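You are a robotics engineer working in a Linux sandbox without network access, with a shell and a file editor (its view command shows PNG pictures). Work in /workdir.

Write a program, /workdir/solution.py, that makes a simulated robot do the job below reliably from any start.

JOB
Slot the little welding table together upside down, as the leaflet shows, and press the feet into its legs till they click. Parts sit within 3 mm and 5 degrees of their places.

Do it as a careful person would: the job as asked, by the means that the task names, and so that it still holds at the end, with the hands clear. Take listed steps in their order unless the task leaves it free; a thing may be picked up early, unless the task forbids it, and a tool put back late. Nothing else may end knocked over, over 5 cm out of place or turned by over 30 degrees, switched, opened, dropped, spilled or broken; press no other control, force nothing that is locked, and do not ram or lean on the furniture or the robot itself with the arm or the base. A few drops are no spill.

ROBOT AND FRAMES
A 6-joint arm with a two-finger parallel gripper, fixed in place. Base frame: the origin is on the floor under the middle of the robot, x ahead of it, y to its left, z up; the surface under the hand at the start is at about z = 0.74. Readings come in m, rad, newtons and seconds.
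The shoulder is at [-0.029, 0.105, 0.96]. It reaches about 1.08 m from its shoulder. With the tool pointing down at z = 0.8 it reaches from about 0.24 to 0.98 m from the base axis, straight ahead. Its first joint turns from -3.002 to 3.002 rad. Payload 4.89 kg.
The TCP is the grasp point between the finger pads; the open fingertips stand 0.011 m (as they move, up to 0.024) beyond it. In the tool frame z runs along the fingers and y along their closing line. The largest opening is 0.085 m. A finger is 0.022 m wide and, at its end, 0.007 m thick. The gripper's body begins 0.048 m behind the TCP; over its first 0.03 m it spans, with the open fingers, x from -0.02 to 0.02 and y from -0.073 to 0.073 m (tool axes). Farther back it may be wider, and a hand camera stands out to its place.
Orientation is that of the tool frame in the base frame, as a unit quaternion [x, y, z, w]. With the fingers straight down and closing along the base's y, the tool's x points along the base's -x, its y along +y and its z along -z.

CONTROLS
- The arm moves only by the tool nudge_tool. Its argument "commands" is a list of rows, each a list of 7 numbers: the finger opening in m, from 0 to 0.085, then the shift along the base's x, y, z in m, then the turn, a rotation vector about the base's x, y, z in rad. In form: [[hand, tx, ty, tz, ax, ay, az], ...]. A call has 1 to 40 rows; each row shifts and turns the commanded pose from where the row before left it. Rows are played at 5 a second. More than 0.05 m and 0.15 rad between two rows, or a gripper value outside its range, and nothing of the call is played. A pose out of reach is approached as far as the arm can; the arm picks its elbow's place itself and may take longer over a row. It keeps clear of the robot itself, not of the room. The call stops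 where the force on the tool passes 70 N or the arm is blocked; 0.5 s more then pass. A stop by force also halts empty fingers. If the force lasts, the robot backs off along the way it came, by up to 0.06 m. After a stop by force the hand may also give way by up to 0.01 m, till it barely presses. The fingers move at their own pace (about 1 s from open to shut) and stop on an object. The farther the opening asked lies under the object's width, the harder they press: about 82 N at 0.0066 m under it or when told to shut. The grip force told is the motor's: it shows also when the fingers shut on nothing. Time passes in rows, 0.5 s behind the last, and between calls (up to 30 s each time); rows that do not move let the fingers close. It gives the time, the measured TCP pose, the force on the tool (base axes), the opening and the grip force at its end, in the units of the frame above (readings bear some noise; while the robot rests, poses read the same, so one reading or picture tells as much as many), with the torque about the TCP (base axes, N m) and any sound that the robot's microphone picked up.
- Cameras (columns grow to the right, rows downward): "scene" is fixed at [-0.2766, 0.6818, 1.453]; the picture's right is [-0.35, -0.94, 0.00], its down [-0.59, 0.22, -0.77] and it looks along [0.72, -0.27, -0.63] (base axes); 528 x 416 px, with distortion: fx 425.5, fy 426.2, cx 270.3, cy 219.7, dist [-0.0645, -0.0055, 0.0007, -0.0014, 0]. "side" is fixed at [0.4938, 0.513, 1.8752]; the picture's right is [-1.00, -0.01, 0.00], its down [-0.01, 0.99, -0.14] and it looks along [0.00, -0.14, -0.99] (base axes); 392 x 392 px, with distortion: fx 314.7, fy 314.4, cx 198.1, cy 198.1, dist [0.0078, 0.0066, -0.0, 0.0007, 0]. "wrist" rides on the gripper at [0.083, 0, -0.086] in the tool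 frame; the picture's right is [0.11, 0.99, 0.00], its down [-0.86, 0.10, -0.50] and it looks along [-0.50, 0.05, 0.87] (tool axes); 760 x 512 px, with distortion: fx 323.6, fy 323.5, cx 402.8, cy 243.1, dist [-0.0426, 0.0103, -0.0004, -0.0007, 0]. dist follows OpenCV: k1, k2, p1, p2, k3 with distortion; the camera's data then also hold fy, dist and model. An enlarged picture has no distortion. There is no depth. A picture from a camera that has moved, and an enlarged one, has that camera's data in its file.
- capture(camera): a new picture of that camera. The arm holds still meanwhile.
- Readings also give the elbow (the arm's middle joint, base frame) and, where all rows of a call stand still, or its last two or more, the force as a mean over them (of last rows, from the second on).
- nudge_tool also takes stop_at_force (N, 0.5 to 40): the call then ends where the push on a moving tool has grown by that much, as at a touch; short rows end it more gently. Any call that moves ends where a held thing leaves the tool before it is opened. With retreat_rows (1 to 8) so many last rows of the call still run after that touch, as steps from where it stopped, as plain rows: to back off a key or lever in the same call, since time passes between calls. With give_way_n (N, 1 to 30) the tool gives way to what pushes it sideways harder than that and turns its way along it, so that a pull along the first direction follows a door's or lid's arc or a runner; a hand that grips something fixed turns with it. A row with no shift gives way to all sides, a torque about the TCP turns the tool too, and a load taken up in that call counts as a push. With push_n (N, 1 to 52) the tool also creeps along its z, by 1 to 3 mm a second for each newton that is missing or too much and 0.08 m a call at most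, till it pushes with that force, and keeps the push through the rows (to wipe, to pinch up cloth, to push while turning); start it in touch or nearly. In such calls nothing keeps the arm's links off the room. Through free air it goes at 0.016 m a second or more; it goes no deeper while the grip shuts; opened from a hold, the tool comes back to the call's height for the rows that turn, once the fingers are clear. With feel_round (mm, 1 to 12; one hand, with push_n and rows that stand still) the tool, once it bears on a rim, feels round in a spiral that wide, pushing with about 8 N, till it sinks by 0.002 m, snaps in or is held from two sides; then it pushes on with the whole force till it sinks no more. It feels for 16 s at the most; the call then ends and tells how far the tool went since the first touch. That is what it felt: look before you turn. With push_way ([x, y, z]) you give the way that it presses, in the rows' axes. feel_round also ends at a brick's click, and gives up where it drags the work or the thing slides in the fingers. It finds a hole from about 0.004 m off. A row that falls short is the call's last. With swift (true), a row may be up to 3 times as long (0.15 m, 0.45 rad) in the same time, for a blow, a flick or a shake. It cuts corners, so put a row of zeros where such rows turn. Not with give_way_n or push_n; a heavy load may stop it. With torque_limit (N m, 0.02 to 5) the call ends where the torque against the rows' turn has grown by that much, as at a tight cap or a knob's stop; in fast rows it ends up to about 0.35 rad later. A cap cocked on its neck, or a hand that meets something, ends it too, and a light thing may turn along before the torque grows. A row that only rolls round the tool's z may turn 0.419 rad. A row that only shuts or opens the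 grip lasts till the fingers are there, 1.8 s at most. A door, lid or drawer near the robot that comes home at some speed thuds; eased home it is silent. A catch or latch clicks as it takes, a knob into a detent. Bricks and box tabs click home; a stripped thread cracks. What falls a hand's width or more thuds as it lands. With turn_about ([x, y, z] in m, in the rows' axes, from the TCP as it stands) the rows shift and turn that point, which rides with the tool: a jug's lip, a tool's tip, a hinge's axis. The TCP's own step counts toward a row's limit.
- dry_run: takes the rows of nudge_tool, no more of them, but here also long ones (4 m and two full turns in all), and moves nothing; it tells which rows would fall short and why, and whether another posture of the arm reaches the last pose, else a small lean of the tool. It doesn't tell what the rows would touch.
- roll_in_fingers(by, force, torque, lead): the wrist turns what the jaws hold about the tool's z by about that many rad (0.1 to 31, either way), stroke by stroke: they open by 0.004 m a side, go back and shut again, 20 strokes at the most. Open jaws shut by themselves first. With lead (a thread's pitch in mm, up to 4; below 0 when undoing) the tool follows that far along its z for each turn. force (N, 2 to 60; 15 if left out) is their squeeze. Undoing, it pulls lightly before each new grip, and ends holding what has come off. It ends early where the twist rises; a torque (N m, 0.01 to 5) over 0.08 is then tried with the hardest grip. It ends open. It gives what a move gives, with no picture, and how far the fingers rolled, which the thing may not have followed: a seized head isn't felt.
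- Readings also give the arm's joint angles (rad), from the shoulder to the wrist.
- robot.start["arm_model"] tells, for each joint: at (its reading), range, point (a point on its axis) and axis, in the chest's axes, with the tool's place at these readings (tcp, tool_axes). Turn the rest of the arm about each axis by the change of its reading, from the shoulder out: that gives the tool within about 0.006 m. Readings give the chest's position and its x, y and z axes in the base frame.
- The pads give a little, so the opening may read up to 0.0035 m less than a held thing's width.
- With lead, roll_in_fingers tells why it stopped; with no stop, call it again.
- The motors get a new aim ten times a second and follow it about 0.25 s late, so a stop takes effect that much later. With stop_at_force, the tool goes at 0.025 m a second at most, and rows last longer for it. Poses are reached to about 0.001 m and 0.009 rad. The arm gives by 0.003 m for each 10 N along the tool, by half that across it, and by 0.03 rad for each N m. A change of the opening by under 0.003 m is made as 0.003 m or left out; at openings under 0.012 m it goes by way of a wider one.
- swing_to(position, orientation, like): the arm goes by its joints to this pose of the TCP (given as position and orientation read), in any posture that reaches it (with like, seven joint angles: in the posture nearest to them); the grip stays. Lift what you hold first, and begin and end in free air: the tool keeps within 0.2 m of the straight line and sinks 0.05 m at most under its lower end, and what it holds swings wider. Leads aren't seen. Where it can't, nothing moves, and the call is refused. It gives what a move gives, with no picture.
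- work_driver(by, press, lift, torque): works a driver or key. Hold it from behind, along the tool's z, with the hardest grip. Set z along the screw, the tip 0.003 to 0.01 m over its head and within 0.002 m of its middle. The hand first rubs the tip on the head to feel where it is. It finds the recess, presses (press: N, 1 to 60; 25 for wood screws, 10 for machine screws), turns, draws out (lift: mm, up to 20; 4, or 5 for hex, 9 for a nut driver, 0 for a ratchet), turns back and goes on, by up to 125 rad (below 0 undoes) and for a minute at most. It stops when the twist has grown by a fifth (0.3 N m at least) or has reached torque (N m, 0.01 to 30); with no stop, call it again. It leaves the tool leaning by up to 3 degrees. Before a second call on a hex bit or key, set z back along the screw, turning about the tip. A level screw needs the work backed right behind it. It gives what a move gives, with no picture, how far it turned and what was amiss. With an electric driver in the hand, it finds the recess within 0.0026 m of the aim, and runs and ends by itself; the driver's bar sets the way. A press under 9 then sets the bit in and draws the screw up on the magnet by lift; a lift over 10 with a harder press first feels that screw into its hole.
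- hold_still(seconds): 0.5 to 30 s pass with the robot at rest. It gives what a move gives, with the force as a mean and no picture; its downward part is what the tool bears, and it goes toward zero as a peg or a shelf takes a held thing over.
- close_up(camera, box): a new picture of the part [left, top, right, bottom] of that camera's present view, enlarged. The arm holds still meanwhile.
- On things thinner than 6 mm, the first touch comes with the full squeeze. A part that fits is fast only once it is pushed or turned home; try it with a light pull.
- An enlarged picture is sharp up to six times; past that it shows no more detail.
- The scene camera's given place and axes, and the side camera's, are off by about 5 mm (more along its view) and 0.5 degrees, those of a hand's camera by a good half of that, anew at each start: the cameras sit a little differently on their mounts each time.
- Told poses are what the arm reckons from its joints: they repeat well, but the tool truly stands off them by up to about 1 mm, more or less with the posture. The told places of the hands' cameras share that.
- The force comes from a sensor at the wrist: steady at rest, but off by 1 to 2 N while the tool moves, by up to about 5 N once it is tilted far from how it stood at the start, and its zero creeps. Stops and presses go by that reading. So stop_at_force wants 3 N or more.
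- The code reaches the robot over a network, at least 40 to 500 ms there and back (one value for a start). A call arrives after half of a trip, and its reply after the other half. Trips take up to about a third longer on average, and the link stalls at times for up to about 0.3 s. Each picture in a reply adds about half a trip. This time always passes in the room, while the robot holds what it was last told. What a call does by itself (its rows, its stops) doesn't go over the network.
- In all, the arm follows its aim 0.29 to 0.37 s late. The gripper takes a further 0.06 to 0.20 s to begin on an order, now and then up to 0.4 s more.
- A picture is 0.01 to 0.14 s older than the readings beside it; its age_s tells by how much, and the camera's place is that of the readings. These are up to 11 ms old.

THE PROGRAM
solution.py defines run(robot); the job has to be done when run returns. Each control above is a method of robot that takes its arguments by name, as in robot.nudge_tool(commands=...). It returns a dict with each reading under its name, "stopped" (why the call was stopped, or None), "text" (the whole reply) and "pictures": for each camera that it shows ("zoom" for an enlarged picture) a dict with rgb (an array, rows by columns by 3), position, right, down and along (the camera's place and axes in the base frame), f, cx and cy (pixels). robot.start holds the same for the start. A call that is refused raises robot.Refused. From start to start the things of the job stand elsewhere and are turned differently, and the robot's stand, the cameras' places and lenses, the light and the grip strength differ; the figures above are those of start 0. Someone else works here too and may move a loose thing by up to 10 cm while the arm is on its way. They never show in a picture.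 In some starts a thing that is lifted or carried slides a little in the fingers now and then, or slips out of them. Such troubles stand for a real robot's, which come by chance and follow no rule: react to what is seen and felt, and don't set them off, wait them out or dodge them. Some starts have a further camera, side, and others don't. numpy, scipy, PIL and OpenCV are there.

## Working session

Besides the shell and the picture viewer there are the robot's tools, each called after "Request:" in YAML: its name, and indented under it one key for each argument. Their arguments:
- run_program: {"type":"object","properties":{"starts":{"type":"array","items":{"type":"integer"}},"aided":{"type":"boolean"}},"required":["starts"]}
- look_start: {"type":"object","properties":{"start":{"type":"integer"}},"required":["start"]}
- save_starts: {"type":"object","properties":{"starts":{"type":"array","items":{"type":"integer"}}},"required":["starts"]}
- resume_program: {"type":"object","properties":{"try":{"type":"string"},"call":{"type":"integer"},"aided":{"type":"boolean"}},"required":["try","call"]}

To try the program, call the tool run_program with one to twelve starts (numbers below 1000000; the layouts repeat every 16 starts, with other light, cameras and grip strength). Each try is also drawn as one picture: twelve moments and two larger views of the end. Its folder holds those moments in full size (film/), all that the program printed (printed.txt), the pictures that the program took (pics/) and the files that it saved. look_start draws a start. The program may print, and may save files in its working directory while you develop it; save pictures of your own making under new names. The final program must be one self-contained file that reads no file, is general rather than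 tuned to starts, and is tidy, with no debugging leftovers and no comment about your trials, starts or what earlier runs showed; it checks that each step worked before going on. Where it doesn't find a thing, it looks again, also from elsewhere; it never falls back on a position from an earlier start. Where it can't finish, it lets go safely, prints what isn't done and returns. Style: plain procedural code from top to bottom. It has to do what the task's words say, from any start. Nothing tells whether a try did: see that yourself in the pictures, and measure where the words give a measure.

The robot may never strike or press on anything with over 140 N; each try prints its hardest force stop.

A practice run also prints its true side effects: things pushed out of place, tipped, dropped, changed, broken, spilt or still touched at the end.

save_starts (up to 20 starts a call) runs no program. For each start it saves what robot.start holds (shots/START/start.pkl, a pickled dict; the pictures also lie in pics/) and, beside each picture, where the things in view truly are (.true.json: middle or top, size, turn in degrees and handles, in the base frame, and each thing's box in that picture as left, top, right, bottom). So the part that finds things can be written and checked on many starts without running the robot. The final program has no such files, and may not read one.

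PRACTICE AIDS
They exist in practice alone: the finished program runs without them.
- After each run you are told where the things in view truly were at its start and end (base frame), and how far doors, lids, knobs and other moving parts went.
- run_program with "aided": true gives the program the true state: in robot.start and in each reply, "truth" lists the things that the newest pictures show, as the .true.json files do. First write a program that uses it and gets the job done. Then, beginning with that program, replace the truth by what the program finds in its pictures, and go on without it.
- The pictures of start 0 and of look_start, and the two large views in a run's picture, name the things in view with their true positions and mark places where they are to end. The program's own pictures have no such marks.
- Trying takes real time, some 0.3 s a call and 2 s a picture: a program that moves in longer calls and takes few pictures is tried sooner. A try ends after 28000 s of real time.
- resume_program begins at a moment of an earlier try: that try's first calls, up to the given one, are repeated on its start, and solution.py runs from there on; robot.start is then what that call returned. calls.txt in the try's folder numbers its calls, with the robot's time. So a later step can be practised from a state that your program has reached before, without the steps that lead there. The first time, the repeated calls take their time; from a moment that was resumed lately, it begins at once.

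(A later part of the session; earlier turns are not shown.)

Request:
run_program:
  starts: [20008,31337,48010,65003,120012,250013,333342,480015,512000,640001,777778,905005]

```text
start 20008: the program ran to its end; ended at 915 s after 426 calls; force stops 0; side effects: none; picture: runs/043_start20008/film.png
truly, at the start (base frame, m): long rib middle [0.262, 0.612, 0.771], turned -46.0 degrees; cross rib middle [0.663, 0.275, 0.775], turned -46.0 degrees; table leg middle [0.48, 0.833, 0.8], turned -38.0 degrees; long rib middle [0.29, 0.639, 0.771], turned -46.0 degrees; cross rib middle [0.69, 0.247, 0.775], turned -46.0 degrees; table leg middle [0.394, 0.774, 0.8], turned -70.0 degrees; long rib middle [0.319, 0.666, 0.771], turned -46.0 degrees; cross rib middle [0.717, 0.218, 0.775], turned -46.0 degrees; table leg middle [0.483, 0.627, 0.8], turned -48.0 degrees; long rib middle [0.347, 0.694, 0.771], turned -46.0 degrees; cross rib middle [0.745, 0.19, 0.775], turned -46.0 degrees; table leg middle [0.612, 0.625, 0.8], turned -93.0 degrees; rubber foot middle [0.503, 0.723, 0.758], turned 157.0 degrees; rubber foot middle [0.512, 0.274, 0.758], turned -154.0 degrees; rubber foot middle [0.773, 0.486, 0.758], turned 153.0 degrees; rubber foot middle [0.744, 0.416, 0.758], turned -2.0 degrees
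truly, at the end (base frame, m): long rib middle [0.545, 0.389, 0.766], turned 173.0 degrees; cross rib middle [0.476, 0.443, 0.77], turned -7.0 degrees; table leg middle [0.467, 0.504, 0.808], turned -7.0 degrees; long rib middle [0.541, 0.36, 0.766], turned 173.0 degrees; cross rib middle [0.446, 0.447, 0.77], turned -7.0 degrees; table leg middle [0.455, 0.386, 0.808], turned -97.0 degrees; long rib middle [0.555, 0.479, 0.766], turned 173.0 degrees; cross rib middle [0.624, 0.425, 0.77], turned -7.0 degrees; table leg middle [0.632, 0.365, 0.808], turned -97.0 degrees; long rib middle [0.559, 0.509, 0.766], turned 173.0 degrees; cross rib middle [0.654, 0.422, 0.77], turned -7.0 degrees; table leg middle [0.646, 0.484, 0.808], turned -97.0 degrees; rubber foot middle [0.632, 0.365, 0.865], turned 102.0 degrees; rubber foot middle [0.646, 0.484, 0.865], turned -176.0 degrees; rubber foot middle [0.455, 0.386, 0.865], turned 123.0 degrees; rubber foot middle [0.467, 0.504, 0.865], turned 84.0 degrees

start 31337: the program ran to its end; ended at 879 s after 413 calls; force stops 0; side effects: none; picture: runs/043_start31337/film.png
truly, at the start (base frame, m): long rib middle [0.288, 0.676, 0.759], turned -44.0 degrees; cross rib middle [0.703, 0.35, 0.762], turned -44.0 degrees; table leg middle [0.398, 0.872, 0.786], turned -68.0 degrees; long rib middle [0.314, 0.702, 0.759], turned -44.0 degrees; cross rib middle [0.722, 0.316, 0.762], turned -45.0 degrees; table leg middle [0.409, 0.811, 0.786], turned -48.0 degrees; long rib middle [0.34, 0.729, 0.759], turned -44.0 degrees; cross rib middle [0.756, 0.298, 0.762], turned -44.0 degrees; table leg middle [0.426, 0.759, 0.786], turned -38.0 degrees; long rib middle [0.366, 0.755, 0.759], turned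 -44.0 degrees; cross rib middle [0.782, 0.272, 0.762], turned -44.0 degrees; table leg middle [0.452, 0.649, 0.786], turned -80.0 degrees; rubber foot middle [0.817, 0.525, 0.746], turned 32.0 degrees; rubber foot middle [0.446, 0.481, 0.746], turned 29.0 degrees; rubber foot middle [0.757, 0.508, 0.746], turned -88.0 degrees; rubber foot middle [0.926, 0.457, 0.746], turned -81.0 degrees
truly, at the end (base frame, m): long rib middle [0.54, 0.499, 0.754], turned -56.0 degrees; cross rib middle [0.536, 0.581, 0.757], turned -56.0 degrees; table leg middle [0.482, 0.56, 0.794], turned -56.0 degrees; long rib middle [0.516, 0.483, 0.754], turned -57.0 degrees; cross rib middle [0.521, 0.604, 0.757], turned -57.0 degrees; table leg middle [0.669, 0.483, 0.794], turned -57.0 degrees; long rib middle [0.611, 0.545, 0.754], turned -57.0 degrees; cross rib middle [0.614, 0.463, 0.757], turned -57.0 degrees; table leg middle [0.575, 0.422, 0.794], turned -57.0 degrees; long rib middle [0.634, 0.561, 0.754], turned -57.0 degrees; cross rib middle [0.629, 0.44, 0.757], turned -57.0 degrees; table leg middle [0.575, 0.624, 0.794], turned -57.0 degrees; rubber foot middle [0.575, 0.624, 0.847], turned 120.0 degrees; rubber foot middle [0.575, 0.422, 0.847], turned 21.0 degrees; rubber foot middle [0.669, 0.483, 0.847], turned -106.0 degrees; rubber foot middle [0.482, 0.56, 0.847], turned -57.0 degrees

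start 48010: the program ran to its end; ended at 1081 s after 449 calls; force stops 0; side effects: none; picture: runs/043_start48010/film.png
truly, at the start (base frame, m): long rib middle [0.341, 0.67, 0.763], turned -42.0 degrees; cross rib middle [0.765, 0.368, 0.767], turned -42.0 degrees; table leg middle [0.346, 0.885, 0.794], turned -49.0 degrees; long rib middle [0.369, 0.701, 0.763], turned -42.0 degrees; cross rib middle [0.796, 0.339, 0.767], turned -42.0 degrees; table leg middle [0.457, 0.804, 0.794], turned -24.0 degrees; long rib middle [0.398, 0.732, 0.763], turned -42.0 degrees; cross rib middle [0.827, 0.311, 0.767], turned -42.0 degrees; table leg middle [0.489, 0.761, 0.794], turned -26.0 degrees; long rib middle [0.426, 0.763, 0.763], turned -42.0 degrees; cross rib middle [0.858, 0.282, 0.767], turned -42.0 degrees; table leg middle [0.533, 0.75, 0.794], turned -31.0 degrees; rubber foot middle [1.024, 0.359, 0.748], turned -129.0 degrees; rubber foot middle [0.917, 0.404, 0.748], turned 127.0 degrees; rubber foot middle [0.619, 0.394, 0.748], turned 117.0 degrees; rubber foot middle [0.933, 0.235, 0.748], turned -166.0 degrees
truly, at the end (base frame, m): long rib middle [0.621, 0.528, 0.758], turned 129.0 degrees; cross rib middle [0.608, 0.62, 0.762], turned -51.0 degrees; table leg middle [0.647, 0.673, 0.803], turned -51.0 degrees; long rib middle [0.596, 0.508, 0.758], turned 129.0 degrees; cross rib middle [0.588, 0.645, 0.762], turned -51.0 degrees; table leg middle [0.548, 0.593, 0.803], turned -51.0 degrees; long rib middle [0.696, 0.589, 0.758], turned 129.0 degrees; cross rib middle [0.709, 0.496, 0.762], turned -51.0 degrees; table leg middle [0.769, 0.524, 0.803], turned 39.0 degrees; long rib middle [0.721, 0.608, 0.758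], turned 129.0 degrees; cross rib middle [0.729, 0.471, 0.762], turned -51.0 degrees; table leg middle [0.669, 0.444, 0.803], turned -51.0 degrees; rubber foot middle [0.647, 0.673, 0.863], turned -111.0 degrees; rubber foot middle [0.548, 0.593, 0.863], turned 144.0 degrees; rubber foot middle [0.669, 0.444, 0.863], turned 159.0 degrees; rubber foot middle [0.769, 0.524, 0.863], turned -138.0 degrees

start 65003: the program ran to its end; ended at 847 s after 388 calls; force stops 0; side effects: none; picture: runs/043_start65003/film.png
truly, at the start (base frame, m): long rib middle [0.316, 0.593, 0.759], turned -55.0 degrees; cross rib middle [0.66, 0.199, 0.762], turned -55.0 degrees; table leg middle [0.407, 0.791, 0.788], turned -36.0 degrees; long rib middle [0.349, 0.616, 0.759], turned -55.0 degrees; cross rib middle [0.683, 0.166, 0.762], turned -55.0 degrees; table leg middle [0.444, 0.686, 0.788], turned -65.0 degrees; long rib middle [0.382, 0.639, 0.759], turned -55.0 degrees; cross rib middle [0.706, 0.133, 0.762], turned -55.0 degrees; table leg middle [0.571, 0.699, 0.788], turned -81.0 degrees; long rib middle [0.415, 0.661, 0.759], turned -55.0 degrees; cross rib middle [0.729, 0.1, 0.762], turned -55.0 degrees; table leg middle [0.629, 0.59, 0.788], turned -35.0 degrees; rubber foot middle [0.754, 0.377, 0.745], turned -127.0 degrees; rubber foot middle [0.802, 0.24, 0.745], turned -160.0 degrees; rubber foot middle [0.983, 0.244, 0.745], turned -164.0 degrees; rubber foot middle [0.571, 0.038, 0.745], turned 172.0 degrees
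truly, at the end (base frame, m): long rib middle [0.517, 0.393, 0.754], turned -110.0 degrees; cross rib middle [0.586, 0.449, 0.757], turned -110.0 degrees; table leg middle [0.587, 0.271, 0.797], turned -110.0 degrees; long rib middle [0.488, 0.403, 0.754], turned -110.0 degrees; cross rib middle [0.597, 0.477, 0.757], turned -110.0 degrees; table leg middle [0.65, 0.443, 0.797], turned -20.0 degrees; long rib middle [0.604, 0.362, 0.754], turned -110.0 degrees; cross rib middle [0.534, 0.306, 0.757], turned -110.0 degrees; table leg middle [0.534, 0.485, 0.797], turned -20.0 degrees; long rib middle [0.632, 0.351, 0.754], turned -110.0 degrees; cross rib middle [0.524, 0.277, 0.757], turned -110.0 degrees; table leg middle [0.472, 0.313, 0.797], turned -110.0 degrees; rubber foot middle [0.587, 0.271, 0.854], turned -162.0 degrees; rubber foot middle [0.472, 0.313, 0.854], turned 176.0 degrees; rubber foot middle [0.534, 0.485, 0.854], turned -91.0 degrees; rubber foot middle [0.65, 0.443, 0.854], turned -115.0 degrees

start 120012: the program ran to its end; ended at 897 s after 419 calls; force stops 0; side effects: none; picture: runs/043_start120012/film.png
truly, at the start (base frame, m): long rib middle [0.192, 0.631, 0.763], turned -45.0 degrees; cross rib middle [0.605, 0.304, 0.767], turned -45.0 degrees; table leg middle [0.209, 0.856, 0.791], turned -41.0 degrees; long rib middle [0.219, 0.658, 0.763], turned -45.0 degrees; cross rib middle [0.631, 0.277, 0.767], turned -45.0 degrees; table leg middle [0.366, 0.842, 0.791], turned -64.0 degrees; long rib middle [0.246, 0.685, 0.763], turned -45.0 degrees; cross rib middle [0.658, 0.251, 0.767], turned -45.0 degrees; table leg middle [0.357, 0.715, 0.791], turned -2.0 degrees; long rib middle [0.272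, 0.712, 0.763], turned -45.0 degrees; cross rib middle [0.685, 0.224, 0.767], turned -45.0 degrees; table leg middle [0.427, 0.674, 0.791], turned 9.0 degrees; rubber foot middle [0.413, 0.312, 0.75], turned -163.0 degrees; rubber foot middle [0.719, 0.421, 0.75], turned -169.0 degrees; rubber foot middle [0.642, 0.406, 0.75], turned 151.0 degrees; rubber foot middle [0.543, 0.289, 0.75], turned -156.0 degrees
truly, at the end (base frame, m): long rib middle [0.486, 0.496, 0.758], turned 128.0 degrees; cross rib middle [0.476, 0.58, 0.762], turned -52.0 degrees; table leg middle [0.527, 0.42, 0.799], turned -52.0 degrees; long rib middle [0.463, 0.479, 0.758], turned 128.0 degrees; cross rib middle [0.459, 0.602, 0.762], turned -52.0 degrees; table leg middle [0.422, 0.556, 0.799], turned -52.0 degrees; long rib middle [0.554, 0.549, 0.758], turned 128.0 degrees; cross rib middle [0.564, 0.466, 0.762], turned -52.0 degrees; table leg middle [0.618, 0.49, 0.799], turned -52.0 degrees; long rib middle [0.577, 0.567, 0.758], turned 128.0 degrees; cross rib middle [0.581, 0.444, 0.762], turned -52.0 degrees; table leg middle [0.513, 0.626, 0.799], turned 38.0 degrees; rubber foot middle [0.527, 0.42, 0.853], turned -154.0 degrees; rubber foot middle [0.618, 0.49, 0.853], turned -145.0 degrees; rubber foot middle [0.422, 0.556, 0.853], turned 126.0 degrees; rubber foot middle [0.513, 0.626, 0.853], turned -82.0 degrees

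start 250013: the program ran to its end; ended at 1017 s after 427 calls; force stops 0; side effects: none; picture: runs/043_start250013/film.png
truly, at the start (base frame, m): long rib middle [0.183, 0.64, 0.77], turned -44.0 degrees; cross rib middle [0.597, 0.322, 0.774], turned -44.0 degrees; table leg middle [0.409, 0.785, 0.801], turned -26.0 degrees; long rib middle [0.212, 0.67, 0.77], turned -44.0 degrees; cross rib middle [0.626, 0.293, 0.774], turned -44.0 degrees; table leg middle [0.242, 0.81, 0.801], turned -91.0 degrees; long rib middle [0.241, 0.699, 0.77], turned -44.0 degrees; cross rib middle [0.656, 0.264, 0.774], turned -44.0 degrees; table leg middle [0.34, 0.733, 0.801], turned -48.0 degrees; long rib middle [0.27, 0.728, 0.77], turned -44.0 degrees; cross rib middle [0.685, 0.235, 0.774], turned -44.0 degrees; table leg middle [0.387, 0.691, 0.801], turned -5.0 degrees; rubber foot middle [0.329, 0.393, 0.756], turned -133.0 degrees; rubber foot middle [0.574, 0.606, 0.756], turned 78.0 degrees; rubber foot middle [0.88, 0.285, 0.756], turned -64.0 degrees; rubber foot middle [0.433, 0.257, 0.756], turned -19.0 degrees
truly, at the end (base frame, m): long rib middle [0.448, 0.462, 0.765], turned 142.0 degrees; cross rib middle [0.416, 0.547, 0.769], turned -38.0 degrees; table leg middle [0.514, 0.392, 0.809], turned -38.0 degrees; long rib middle [0.429, 0.437, 0.765], turned 142.0 degrees; cross rib middle [0.391, 0.567, 0.769], turned -38.0 degrees; table leg middle [0.59, 0.491, 0.809], turned -128.0 degrees; long rib middle [0.506, 0.537, 0.765], turned 142.0 degrees; cross rib middle [0.539, 0.451, 0.769], turned -38.0 degrees; table leg middle [0.442, 0.607, 0.809], turned -38.0 degrees; long rib middle [0.525, 0.561, 0.765], turned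 142.0 degrees; cross rib middle [0.564, 0.432, 0.769], turned -38.0 degrees; table leg middle [0.365, 0.508, 0.809], turned 52.0 degrees; rubber foot middle [0.514, 0.392, 0.868], turned -120.0 degrees; rubber foot middle [0.59, 0.491, 0.868], turned 92.0 degrees; rubber foot middle [0.365, 0.508, 0.868], turned -25.0 degrees; rubber foot middle [0.442, 0.607, 0.868], turned 12.0 degrees

start 333342: the program ran to its end; ended at 1034 s after 456 calls; force stops 0; side effects: none; picture: runs/043_start333342/film.png
truly, at the start (base frame, m): long rib middle [0.373, 0.548, 0.767], turned -57.0 degrees; cross rib middle [0.704, 0.14, 0.771], turned -57.0 degrees; table leg middle [0.42, 0.756, 0.796], turned -33.0 degrees; long rib middle [0.406, 0.569, 0.767], turned -57.0 degrees; cross rib middle [0.725, 0.107, 0.771], turned -57.0 degrees; table leg middle [0.594, 0.647, 0.796], turned -37.0 degrees; long rib middle [0.438, 0.59, 0.767], turned -57.0 degrees; cross rib middle [0.741, 0.072, 0.771], turned -58.0 degrees; table leg middle [0.527, 0.613, 0.796], turned -46.0 degrees; long rib middle [0.47, 0.61, 0.767], turned -57.0 degrees; cross rib middle [0.768, 0.031, 0.771], turned -68.0 degrees; table leg middle [0.598, 0.593, 0.796], turned -79.0 degrees; rubber foot middle [0.75, 0.258, 0.754], turned -19.0 degrees; rubber foot middle [1.011, 0.164, 0.754], turned -133.0 degrees; rubber foot middle [0.688, -0.05, 0.754], turned -132.0 degrees; rubber foot middle [0.88, -0.034, 0.754], turned -11.0 degrees
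truly, at the end (base frame, m): long rib middle [0.579, 0.312, 0.762], turned -97.0 degrees; cross rib middle [0.632, 0.38, 0.766], turned -97.0 degrees; table leg middle [0.672, 0.213, 0.803], turned -97.0 degrees; long rib middle [0.551, 0.315, 0.762], turned -96.0 degrees; cross rib middle [0.635, 0.408, 0.766], turned -97.0 degrees; table leg middle [0.692, 0.388, 0.803], turned -97.0 degrees; long rib middle [0.667, 0.302, 0.762], turned -97.0 degrees; cross rib middle [0.615, 0.234, 0.766], turned -97.0 degrees; table leg middle [0.555, 0.227, 0.803], turned -96.0 degrees; long rib middle [0.696, 0.298, 0.762], turned -97.0 degrees; cross rib middle [0.612, 0.205, 0.766], turned -97.0 degrees; table leg middle [0.575, 0.401, 0.803], turned -96.0 degrees; rubber foot middle [0.692, 0.388, 0.859], turned -22.0 degrees; rubber foot middle [0.575, 0.401, 0.859], turned -145.0 degrees; rubber foot middle [0.555, 0.227, 0.859], turned -117.0 degrees; rubber foot middle [0.672, 0.213, 0.859], turned -10.0 degrees

start 480015: the program ran to its end; ended at 923 s after 402 calls; force stops 0; side effects: none; picture: runs/043_start480015/film.png
truly, at the start (base frame, m): long rib middle [0.225, 0.659, 0.764], turned -46.0 degrees; cross rib middle [0.628, 0.328, 0.768], turned -46.0 degrees; table leg middle [0.227, 0.872, 0.795], turned -73.0 degrees; long rib middle [0.255, 0.688, 0.764], turned -46.0 degrees; cross rib middle [0.657, 0.298, 0.768], turned -46.0 degrees; table leg middle [0.325, 0.824, 0.795], turned -47.0 degrees; long rib middle [0.285, 0.716, 0.764], turned -46.0 degrees; cross rib middle [0.685, 0.268, 0.768], turned -46.0 degrees; table leg middle [0.388, 0.774, 0.795], turned -33.0 degrees; long rib middle [0.315, 0.745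, 0.764], turned -46.0 degrees; cross rib middle [0.714, 0.238, 0.768], turned -46.0 degrees; table leg middle [0.444, 0.71, 0.795], turned -40.0 degrees; rubber foot middle [0.41, 0.431, 0.75], turned 166.0 degrees; rubber foot middle [0.475, 0.327, 0.75], turned -11.0 degrees; rubber foot middle [0.567, 0.349, 0.75], turned 7.0 degrees; rubber foot middle [0.743, 0.489, 0.75], turned -118.0 degrees
truly, at the end (base frame, m): long rib middle [0.483, 0.491, 0.759], turned 134.0 degrees; cross rib middle [0.462, 0.581, 0.763], turned -46.0 degrees; table leg middle [0.498, 0.637, 0.804], turned -136.0 degrees; long rib middle [0.46, 0.469, 0.759], turned 134.0 degrees; cross rib middle [0.441, 0.604, 0.763], turned -46.0 degrees; table leg middle [0.406, 0.548, 0.804], turned -46.0 degrees; long rib middle [0.552, 0.557, 0.759], turned 134.0 degrees; cross rib middle [0.572, 0.467, 0.763], turned -46.0 degrees; table leg middle [0.538, 0.412, 0.804], turned -46.0 degrees; long rib middle [0.574, 0.579, 0.759], turned 134.0 degrees; cross rib middle [0.594, 0.445, 0.763], turned -46.0 degrees; table leg middle [0.629, 0.5, 0.804], turned -46.0 degrees; rubber foot middle [0.629, 0.5, 0.864], turned -170.0 degrees; rubber foot middle [0.538, 0.412, 0.864], turned 11.0 degrees; rubber foot middle [0.498, 0.637, 0.864], turned -35.0 degrees; rubber foot middle [0.406, 0.548, 0.864], turned -112.0 degrees

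start 512000: the program ran to its end; ended at 834 s after 386 calls; force stops 0; side effects: none; picture: runs/043_start512000/film.png
truly, at the start (base frame, m): long rib middle [0.299, 0.649, 0.767], turned -56.0 degrees; cross rib middle [0.64, 0.256, 0.771], turned -56.0 degrees; table leg middle [0.451, 0.839, 0.799], turned -50.0 degrees; long rib middle [0.336, 0.668, 0.767], turned -56.0 degrees; cross rib middle [0.663, 0.221, 0.771], turned -56.0 degrees; table leg middle [0.538, 0.771, 0.799], turned -72.0 degrees; long rib middle [0.369, 0.696, 0.767], turned -56.0 degrees; cross rib middle [0.687, 0.186, 0.771], turned -56.0 degrees; table leg middle [0.484, 0.71, 0.799], turned -99.0 degrees; long rib middle [0.4, 0.725, 0.767], turned -56.0 degrees; cross rib middle [0.711, 0.151, 0.771], turned -56.0 degrees; table leg middle [0.538, 0.716, 0.799], turned -90.0 degrees; rubber foot middle [0.57, 0.106, 0.753], turned -139.0 degrees; rubber foot middle [0.848, 0.292, 0.753], turned -128.0 degrees; rubber foot middle [0.468, 0.272, 0.753], turned -39.0 degrees; rubber foot middle [0.883, 0.201, 0.753], turned -137.0 degrees
truly, at the end (base frame, m): long rib middle [0.57, 0.411, 0.762], turned 146.0 degrees; cross rib middle [0.531, 0.496, 0.766], turned -34.0 degrees; table leg middle [0.555, 0.558, 0.807], turned -34.0 degrees; long rib middle [0.552, 0.385, 0.762], turned 146.0 degrees; cross rib middle [0.504, 0.514, 0.766], turned -34.0 degrees; table leg middle [0.482, 0.452, 0.807], turned -34.0 degrees; long rib middle [0.624, 0.491, 0.762], turned 146.0 degrees; cross rib middle [0.663, 0.406, 0.766], turned -34.0 degrees; table leg middle [0.64, 0.343, 0.807], turned -34.0 degrees; long rib middle [0.643, 0.517, 0.762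], turned 146.0 degrees; cross rib middle [0.69, 0.388, 0.766], turned -34.0 degrees; table leg middle [0.714, 0.45, 0.807], turned -124.0 degrees; rubber foot middle [0.482, 0.452, 0.868], turned -81.0 degrees; rubber foot middle [0.555, 0.558, 0.868], turned -88.0 degrees; rubber foot middle [0.714, 0.45, 0.868], turned 1.0 degrees; rubber foot middle [0.64, 0.343, 0.868], turned -84.0 degrees

start 640001: the program ran to its end; ended at 1542 s after 628 calls; force stops 0; side effects: none; picture: runs/043_start640001/film.png
truly, at the start (base frame, m): long rib middle [0.27, 0.598, 0.76], turned -55.0 degrees; cross rib middle [0.616, 0.21, 0.764], turned -55.0 degrees; table leg middle [0.438, 0.809, 0.792], turned -50.0 degrees; long rib middle [0.305, 0.623, 0.76], turned -55.0 degrees; cross rib middle [0.64, 0.175, 0.764], turned -55.0 degrees; table leg middle [0.555, 0.648, 0.792], turned -36.0 degrees; long rib middle [0.34, 0.647, 0.76], turned -55.0 degrees; cross rib middle [0.664, 0.14, 0.764], turned -55.0 degrees; table leg middle [0.455, 0.711, 0.792], turned -61.0 degrees; long rib middle [0.375, 0.671, 0.76], turned -55.0 degrees; cross rib middle [0.688, 0.105, 0.764], turned -55.0 degrees; table leg middle [0.487, 0.602, 0.792], turned -25.0 degrees; rubber foot middle [0.831, 0.131, 0.745], turned 149.0 degrees; rubber foot middle [0.82, 0.035, 0.745], turned 169.0 degrees; rubber foot middle [0.482, 0.121, 0.745], turned -173.0 degrees; rubber foot middle [0.714, 0.312, 0.745], turned 83.0 degrees
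truly, at the end (base frame, m): long rib middle [0.547, 0.384, 0.755], turned 142.0 degrees; cross rib middle [0.514, 0.473, 0.759], turned -38.0 degrees; table leg middle [0.461, 0.431, 0.8], turned 142.0 degrees; long rib middle [0.527, 0.359, 0.755], turned 142.0 degrees; cross rib middle [0.489, 0.493, 0.759], turned -38.0 degrees; table leg middle [0.614, 0.312, 0.8], turned -38.0 degrees; long rib middle [0.608, 0.461, 0.755], turned 142.0 degrees; cross rib middle [0.641, 0.373, 0.759], turned -38.0 degrees; table leg middle [0.694, 0.414, 0.8], turned -38.0 degrees; long rib middle [0.628, 0.487, 0.755], turned 142.0 degrees; cross rib middle [0.666, 0.353, 0.759], turned -38.0 degrees; table leg middle [0.542, 0.535, 0.8], turned -38.0 degrees; rubber foot middle [0.461, 0.431, 0.862], turned -163.0 degrees; rubber foot middle [0.694, 0.414, 0.862], turned -126.0 degrees; rubber foot middle [0.614, 0.312, 0.862], turned -121.0 degrees; rubber foot middle [0.542, 0.535, 0.862], turned 101.0 degrees
A part slipped out of the fingers.
A part slipped out of the fingers.

start 777778: the program ran to its end; ended at 912 s after 394 calls; force stops 0; side effects: none; picture: runs/043_start777778/film.png
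truly, at the start (base frame, m): long rib middle [0.196, 0.709, 0.758], turned -47.0 degrees; cross rib middle [0.592, 0.373, 0.762], turned -47.0 degrees; table leg middle [0.246, 0.914, 0.79], turned -56.0 degrees; long rib middle [0.228, 0.738, 0.758], turned -47.0 degrees; cross rib middle [0.621, 0.341, 0.762], turned -47.0 degrees; table leg middle [0.4, 0.917, 0.79], turned -9.0 degrees; long rib middle [0.26, 0.768, 0.758], turned -47.0 degrees; cross rib middle [0.65, 0.309, 0.762], turned -47.0 degrees; table leg middle [0.382, 0.849, 0.79], turned -46.0 degrees; long rib middle [0.292, 0.797, 0.758], turned -47.0 degrees; cross rib middle [0.68, 0.278, 0.762], turned -47.0 degrees; table leg middle [0.426, 0.762, 0.79], turned -58.0 degrees; rubber foot middle [0.42, 0.421, 0.743], turned 118.0 degrees; rubber foot middle [0.702, 0.448, 0.743], turned -92.0 degrees; rubber foot middle [0.465, 0.322, 0.743], turned 35.0 degrees; rubber foot middle [0.819, 0.414, 0.743], turned 174.0 degrees
truly, at the end (base frame, m): long rib middle [0.48, 0.498, 0.752], turned 158.0 degrees; cross rib middle [0.422, 0.574, 0.756], turned -22.0 degrees; table leg middle [0.383, 0.519, 0.798], turned -22.0 degrees; long rib middle [0.469, 0.468, 0.752], turned 158.0 degrees; cross rib middle [0.392, 0.586, 0.756], turned -22.0 degrees; table leg middle [0.432, 0.642, 0.798], turned -22.0 degrees; long rib middle [0.517, 0.591, 0.752], turned 158.0 degrees; cross rib middle [0.575, 0.514, 0.756], turned -22.0 degrees; table leg middle [0.615, 0.57, 0.798], turned -22.0 degrees; long rib middle [0.529, 0.621, 0.752], turned 158.0 degrees; cross rib middle [0.605, 0.502, 0.756], turned -22.0 degrees; table leg middle [0.566, 0.447, 0.798], turned -22.0 degrees; rubber foot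 middle [0.566, 0.447, 0.861], turned 151.0 degrees; rubber foot middle [0.383, 0.519, 0.861], turned -45.0 degrees; rubber foot middle [0.615, 0.57, 0.861], turned 81.0 degrees; rubber foot middle [0.432, 0.642, 0.861], turned -141.0 degrees

start 905005: the program ran to its end; ended at 908 s after 434 calls; force stops 0; side effects: none; picture: runs/043_start905005/film.png
truly, at the start (base frame, m): long rib middle [0.183, 0.64, 0.77], turned -44.0 degrees; cross rib middle [0.597, 0.322, 0.774], turned -44.0 degrees; table leg middle [0.409, 0.785, 0.801], turned -26.0 degrees; long rib middle [0.212, 0.669, 0.77], turned -44.0 degrees; cross rib middle [0.626, 0.293, 0.774], turned -44.0 degrees; table leg middle [0.242, 0.81, 0.801], turned -91.0 degrees; long rib middle [0.241, 0.699, 0.77], turned -44.0 degrees; cross rib middle [0.656, 0.264, 0.774], turned -44.0 degrees; table leg middle [0.34, 0.732, 0.801], turned -48.0 degrees; long rib middle [0.27, 0.728, 0.77], turned -44.0 degrees; cross rib middle [0.685, 0.235, 0.774], turned -44.0 degrees; table leg middle [0.387, 0.691, 0.801], turned -5.0 degrees; rubber foot middle [0.329, 0.393, 0.756], turned -133.0 degrees; rubber foot middle [0.575, 0.606, 0.756], turned 78.0 degrees; rubber foot middle [0.88, 0.284, 0.756], turned -64.0 degrees; rubber foot middle [0.434, 0.257, 0.756], turned -19.0 degrees
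truly, at the end (base frame, m): long rib middle [0.447, 0.459, 0.765], turned 142.0 degrees; cross rib middle [0.414, 0.545, 0.769], turned -38.0 degrees; table leg middle [0.512, 0.389, 0.809], turned -38.0 degrees; long rib middle [0.427, 0.434, 0.765], turned 142.0 degrees; cross rib middle [0.389, 0.564, 0.769], turned -38.0 degrees; table leg middle [0.589, 0.488, 0.809], turned -128.0 degrees; long rib middle [0.505, 0.534, 0.765], turned 142.0 degrees; cross rib middle [0.537, 0.448, 0.769], turned -38.0 degrees; table leg middle [0.441, 0.604, 0.809], turned -38.0 degrees; long rib middle [0.524, 0.558, 0.765], turned 142.0 degrees; cross rib middle [0.562, 0.429, 0.769], turned -38.0 degrees; table leg middle [0.363, 0.505, 0.809], turned 52.0 degrees; rubber foot middle [0.363, 0.505, 0.868], turned -123.0 degrees; rubber foot middle [0.441, 0.604, 0.868], turned 84.0 degrees; rubber foot middle [0.589, 0.488, 0.868], turned -23.0 degrees; rubber foot middle [0.512, 0.389, 0.868], turned 13.0 degrees
```

```bash
cd /workdir && cmp solution.py dev/clean_042.txt && echo identical && python3 -m py_compile solution.py && echo compiles && wc -l solution.py && grep -n -i -E "truth|open\(|pickle|imwrite|imread|np\.load" solution.py | head
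```

```text
identical
compiles
1760 solution.py
```

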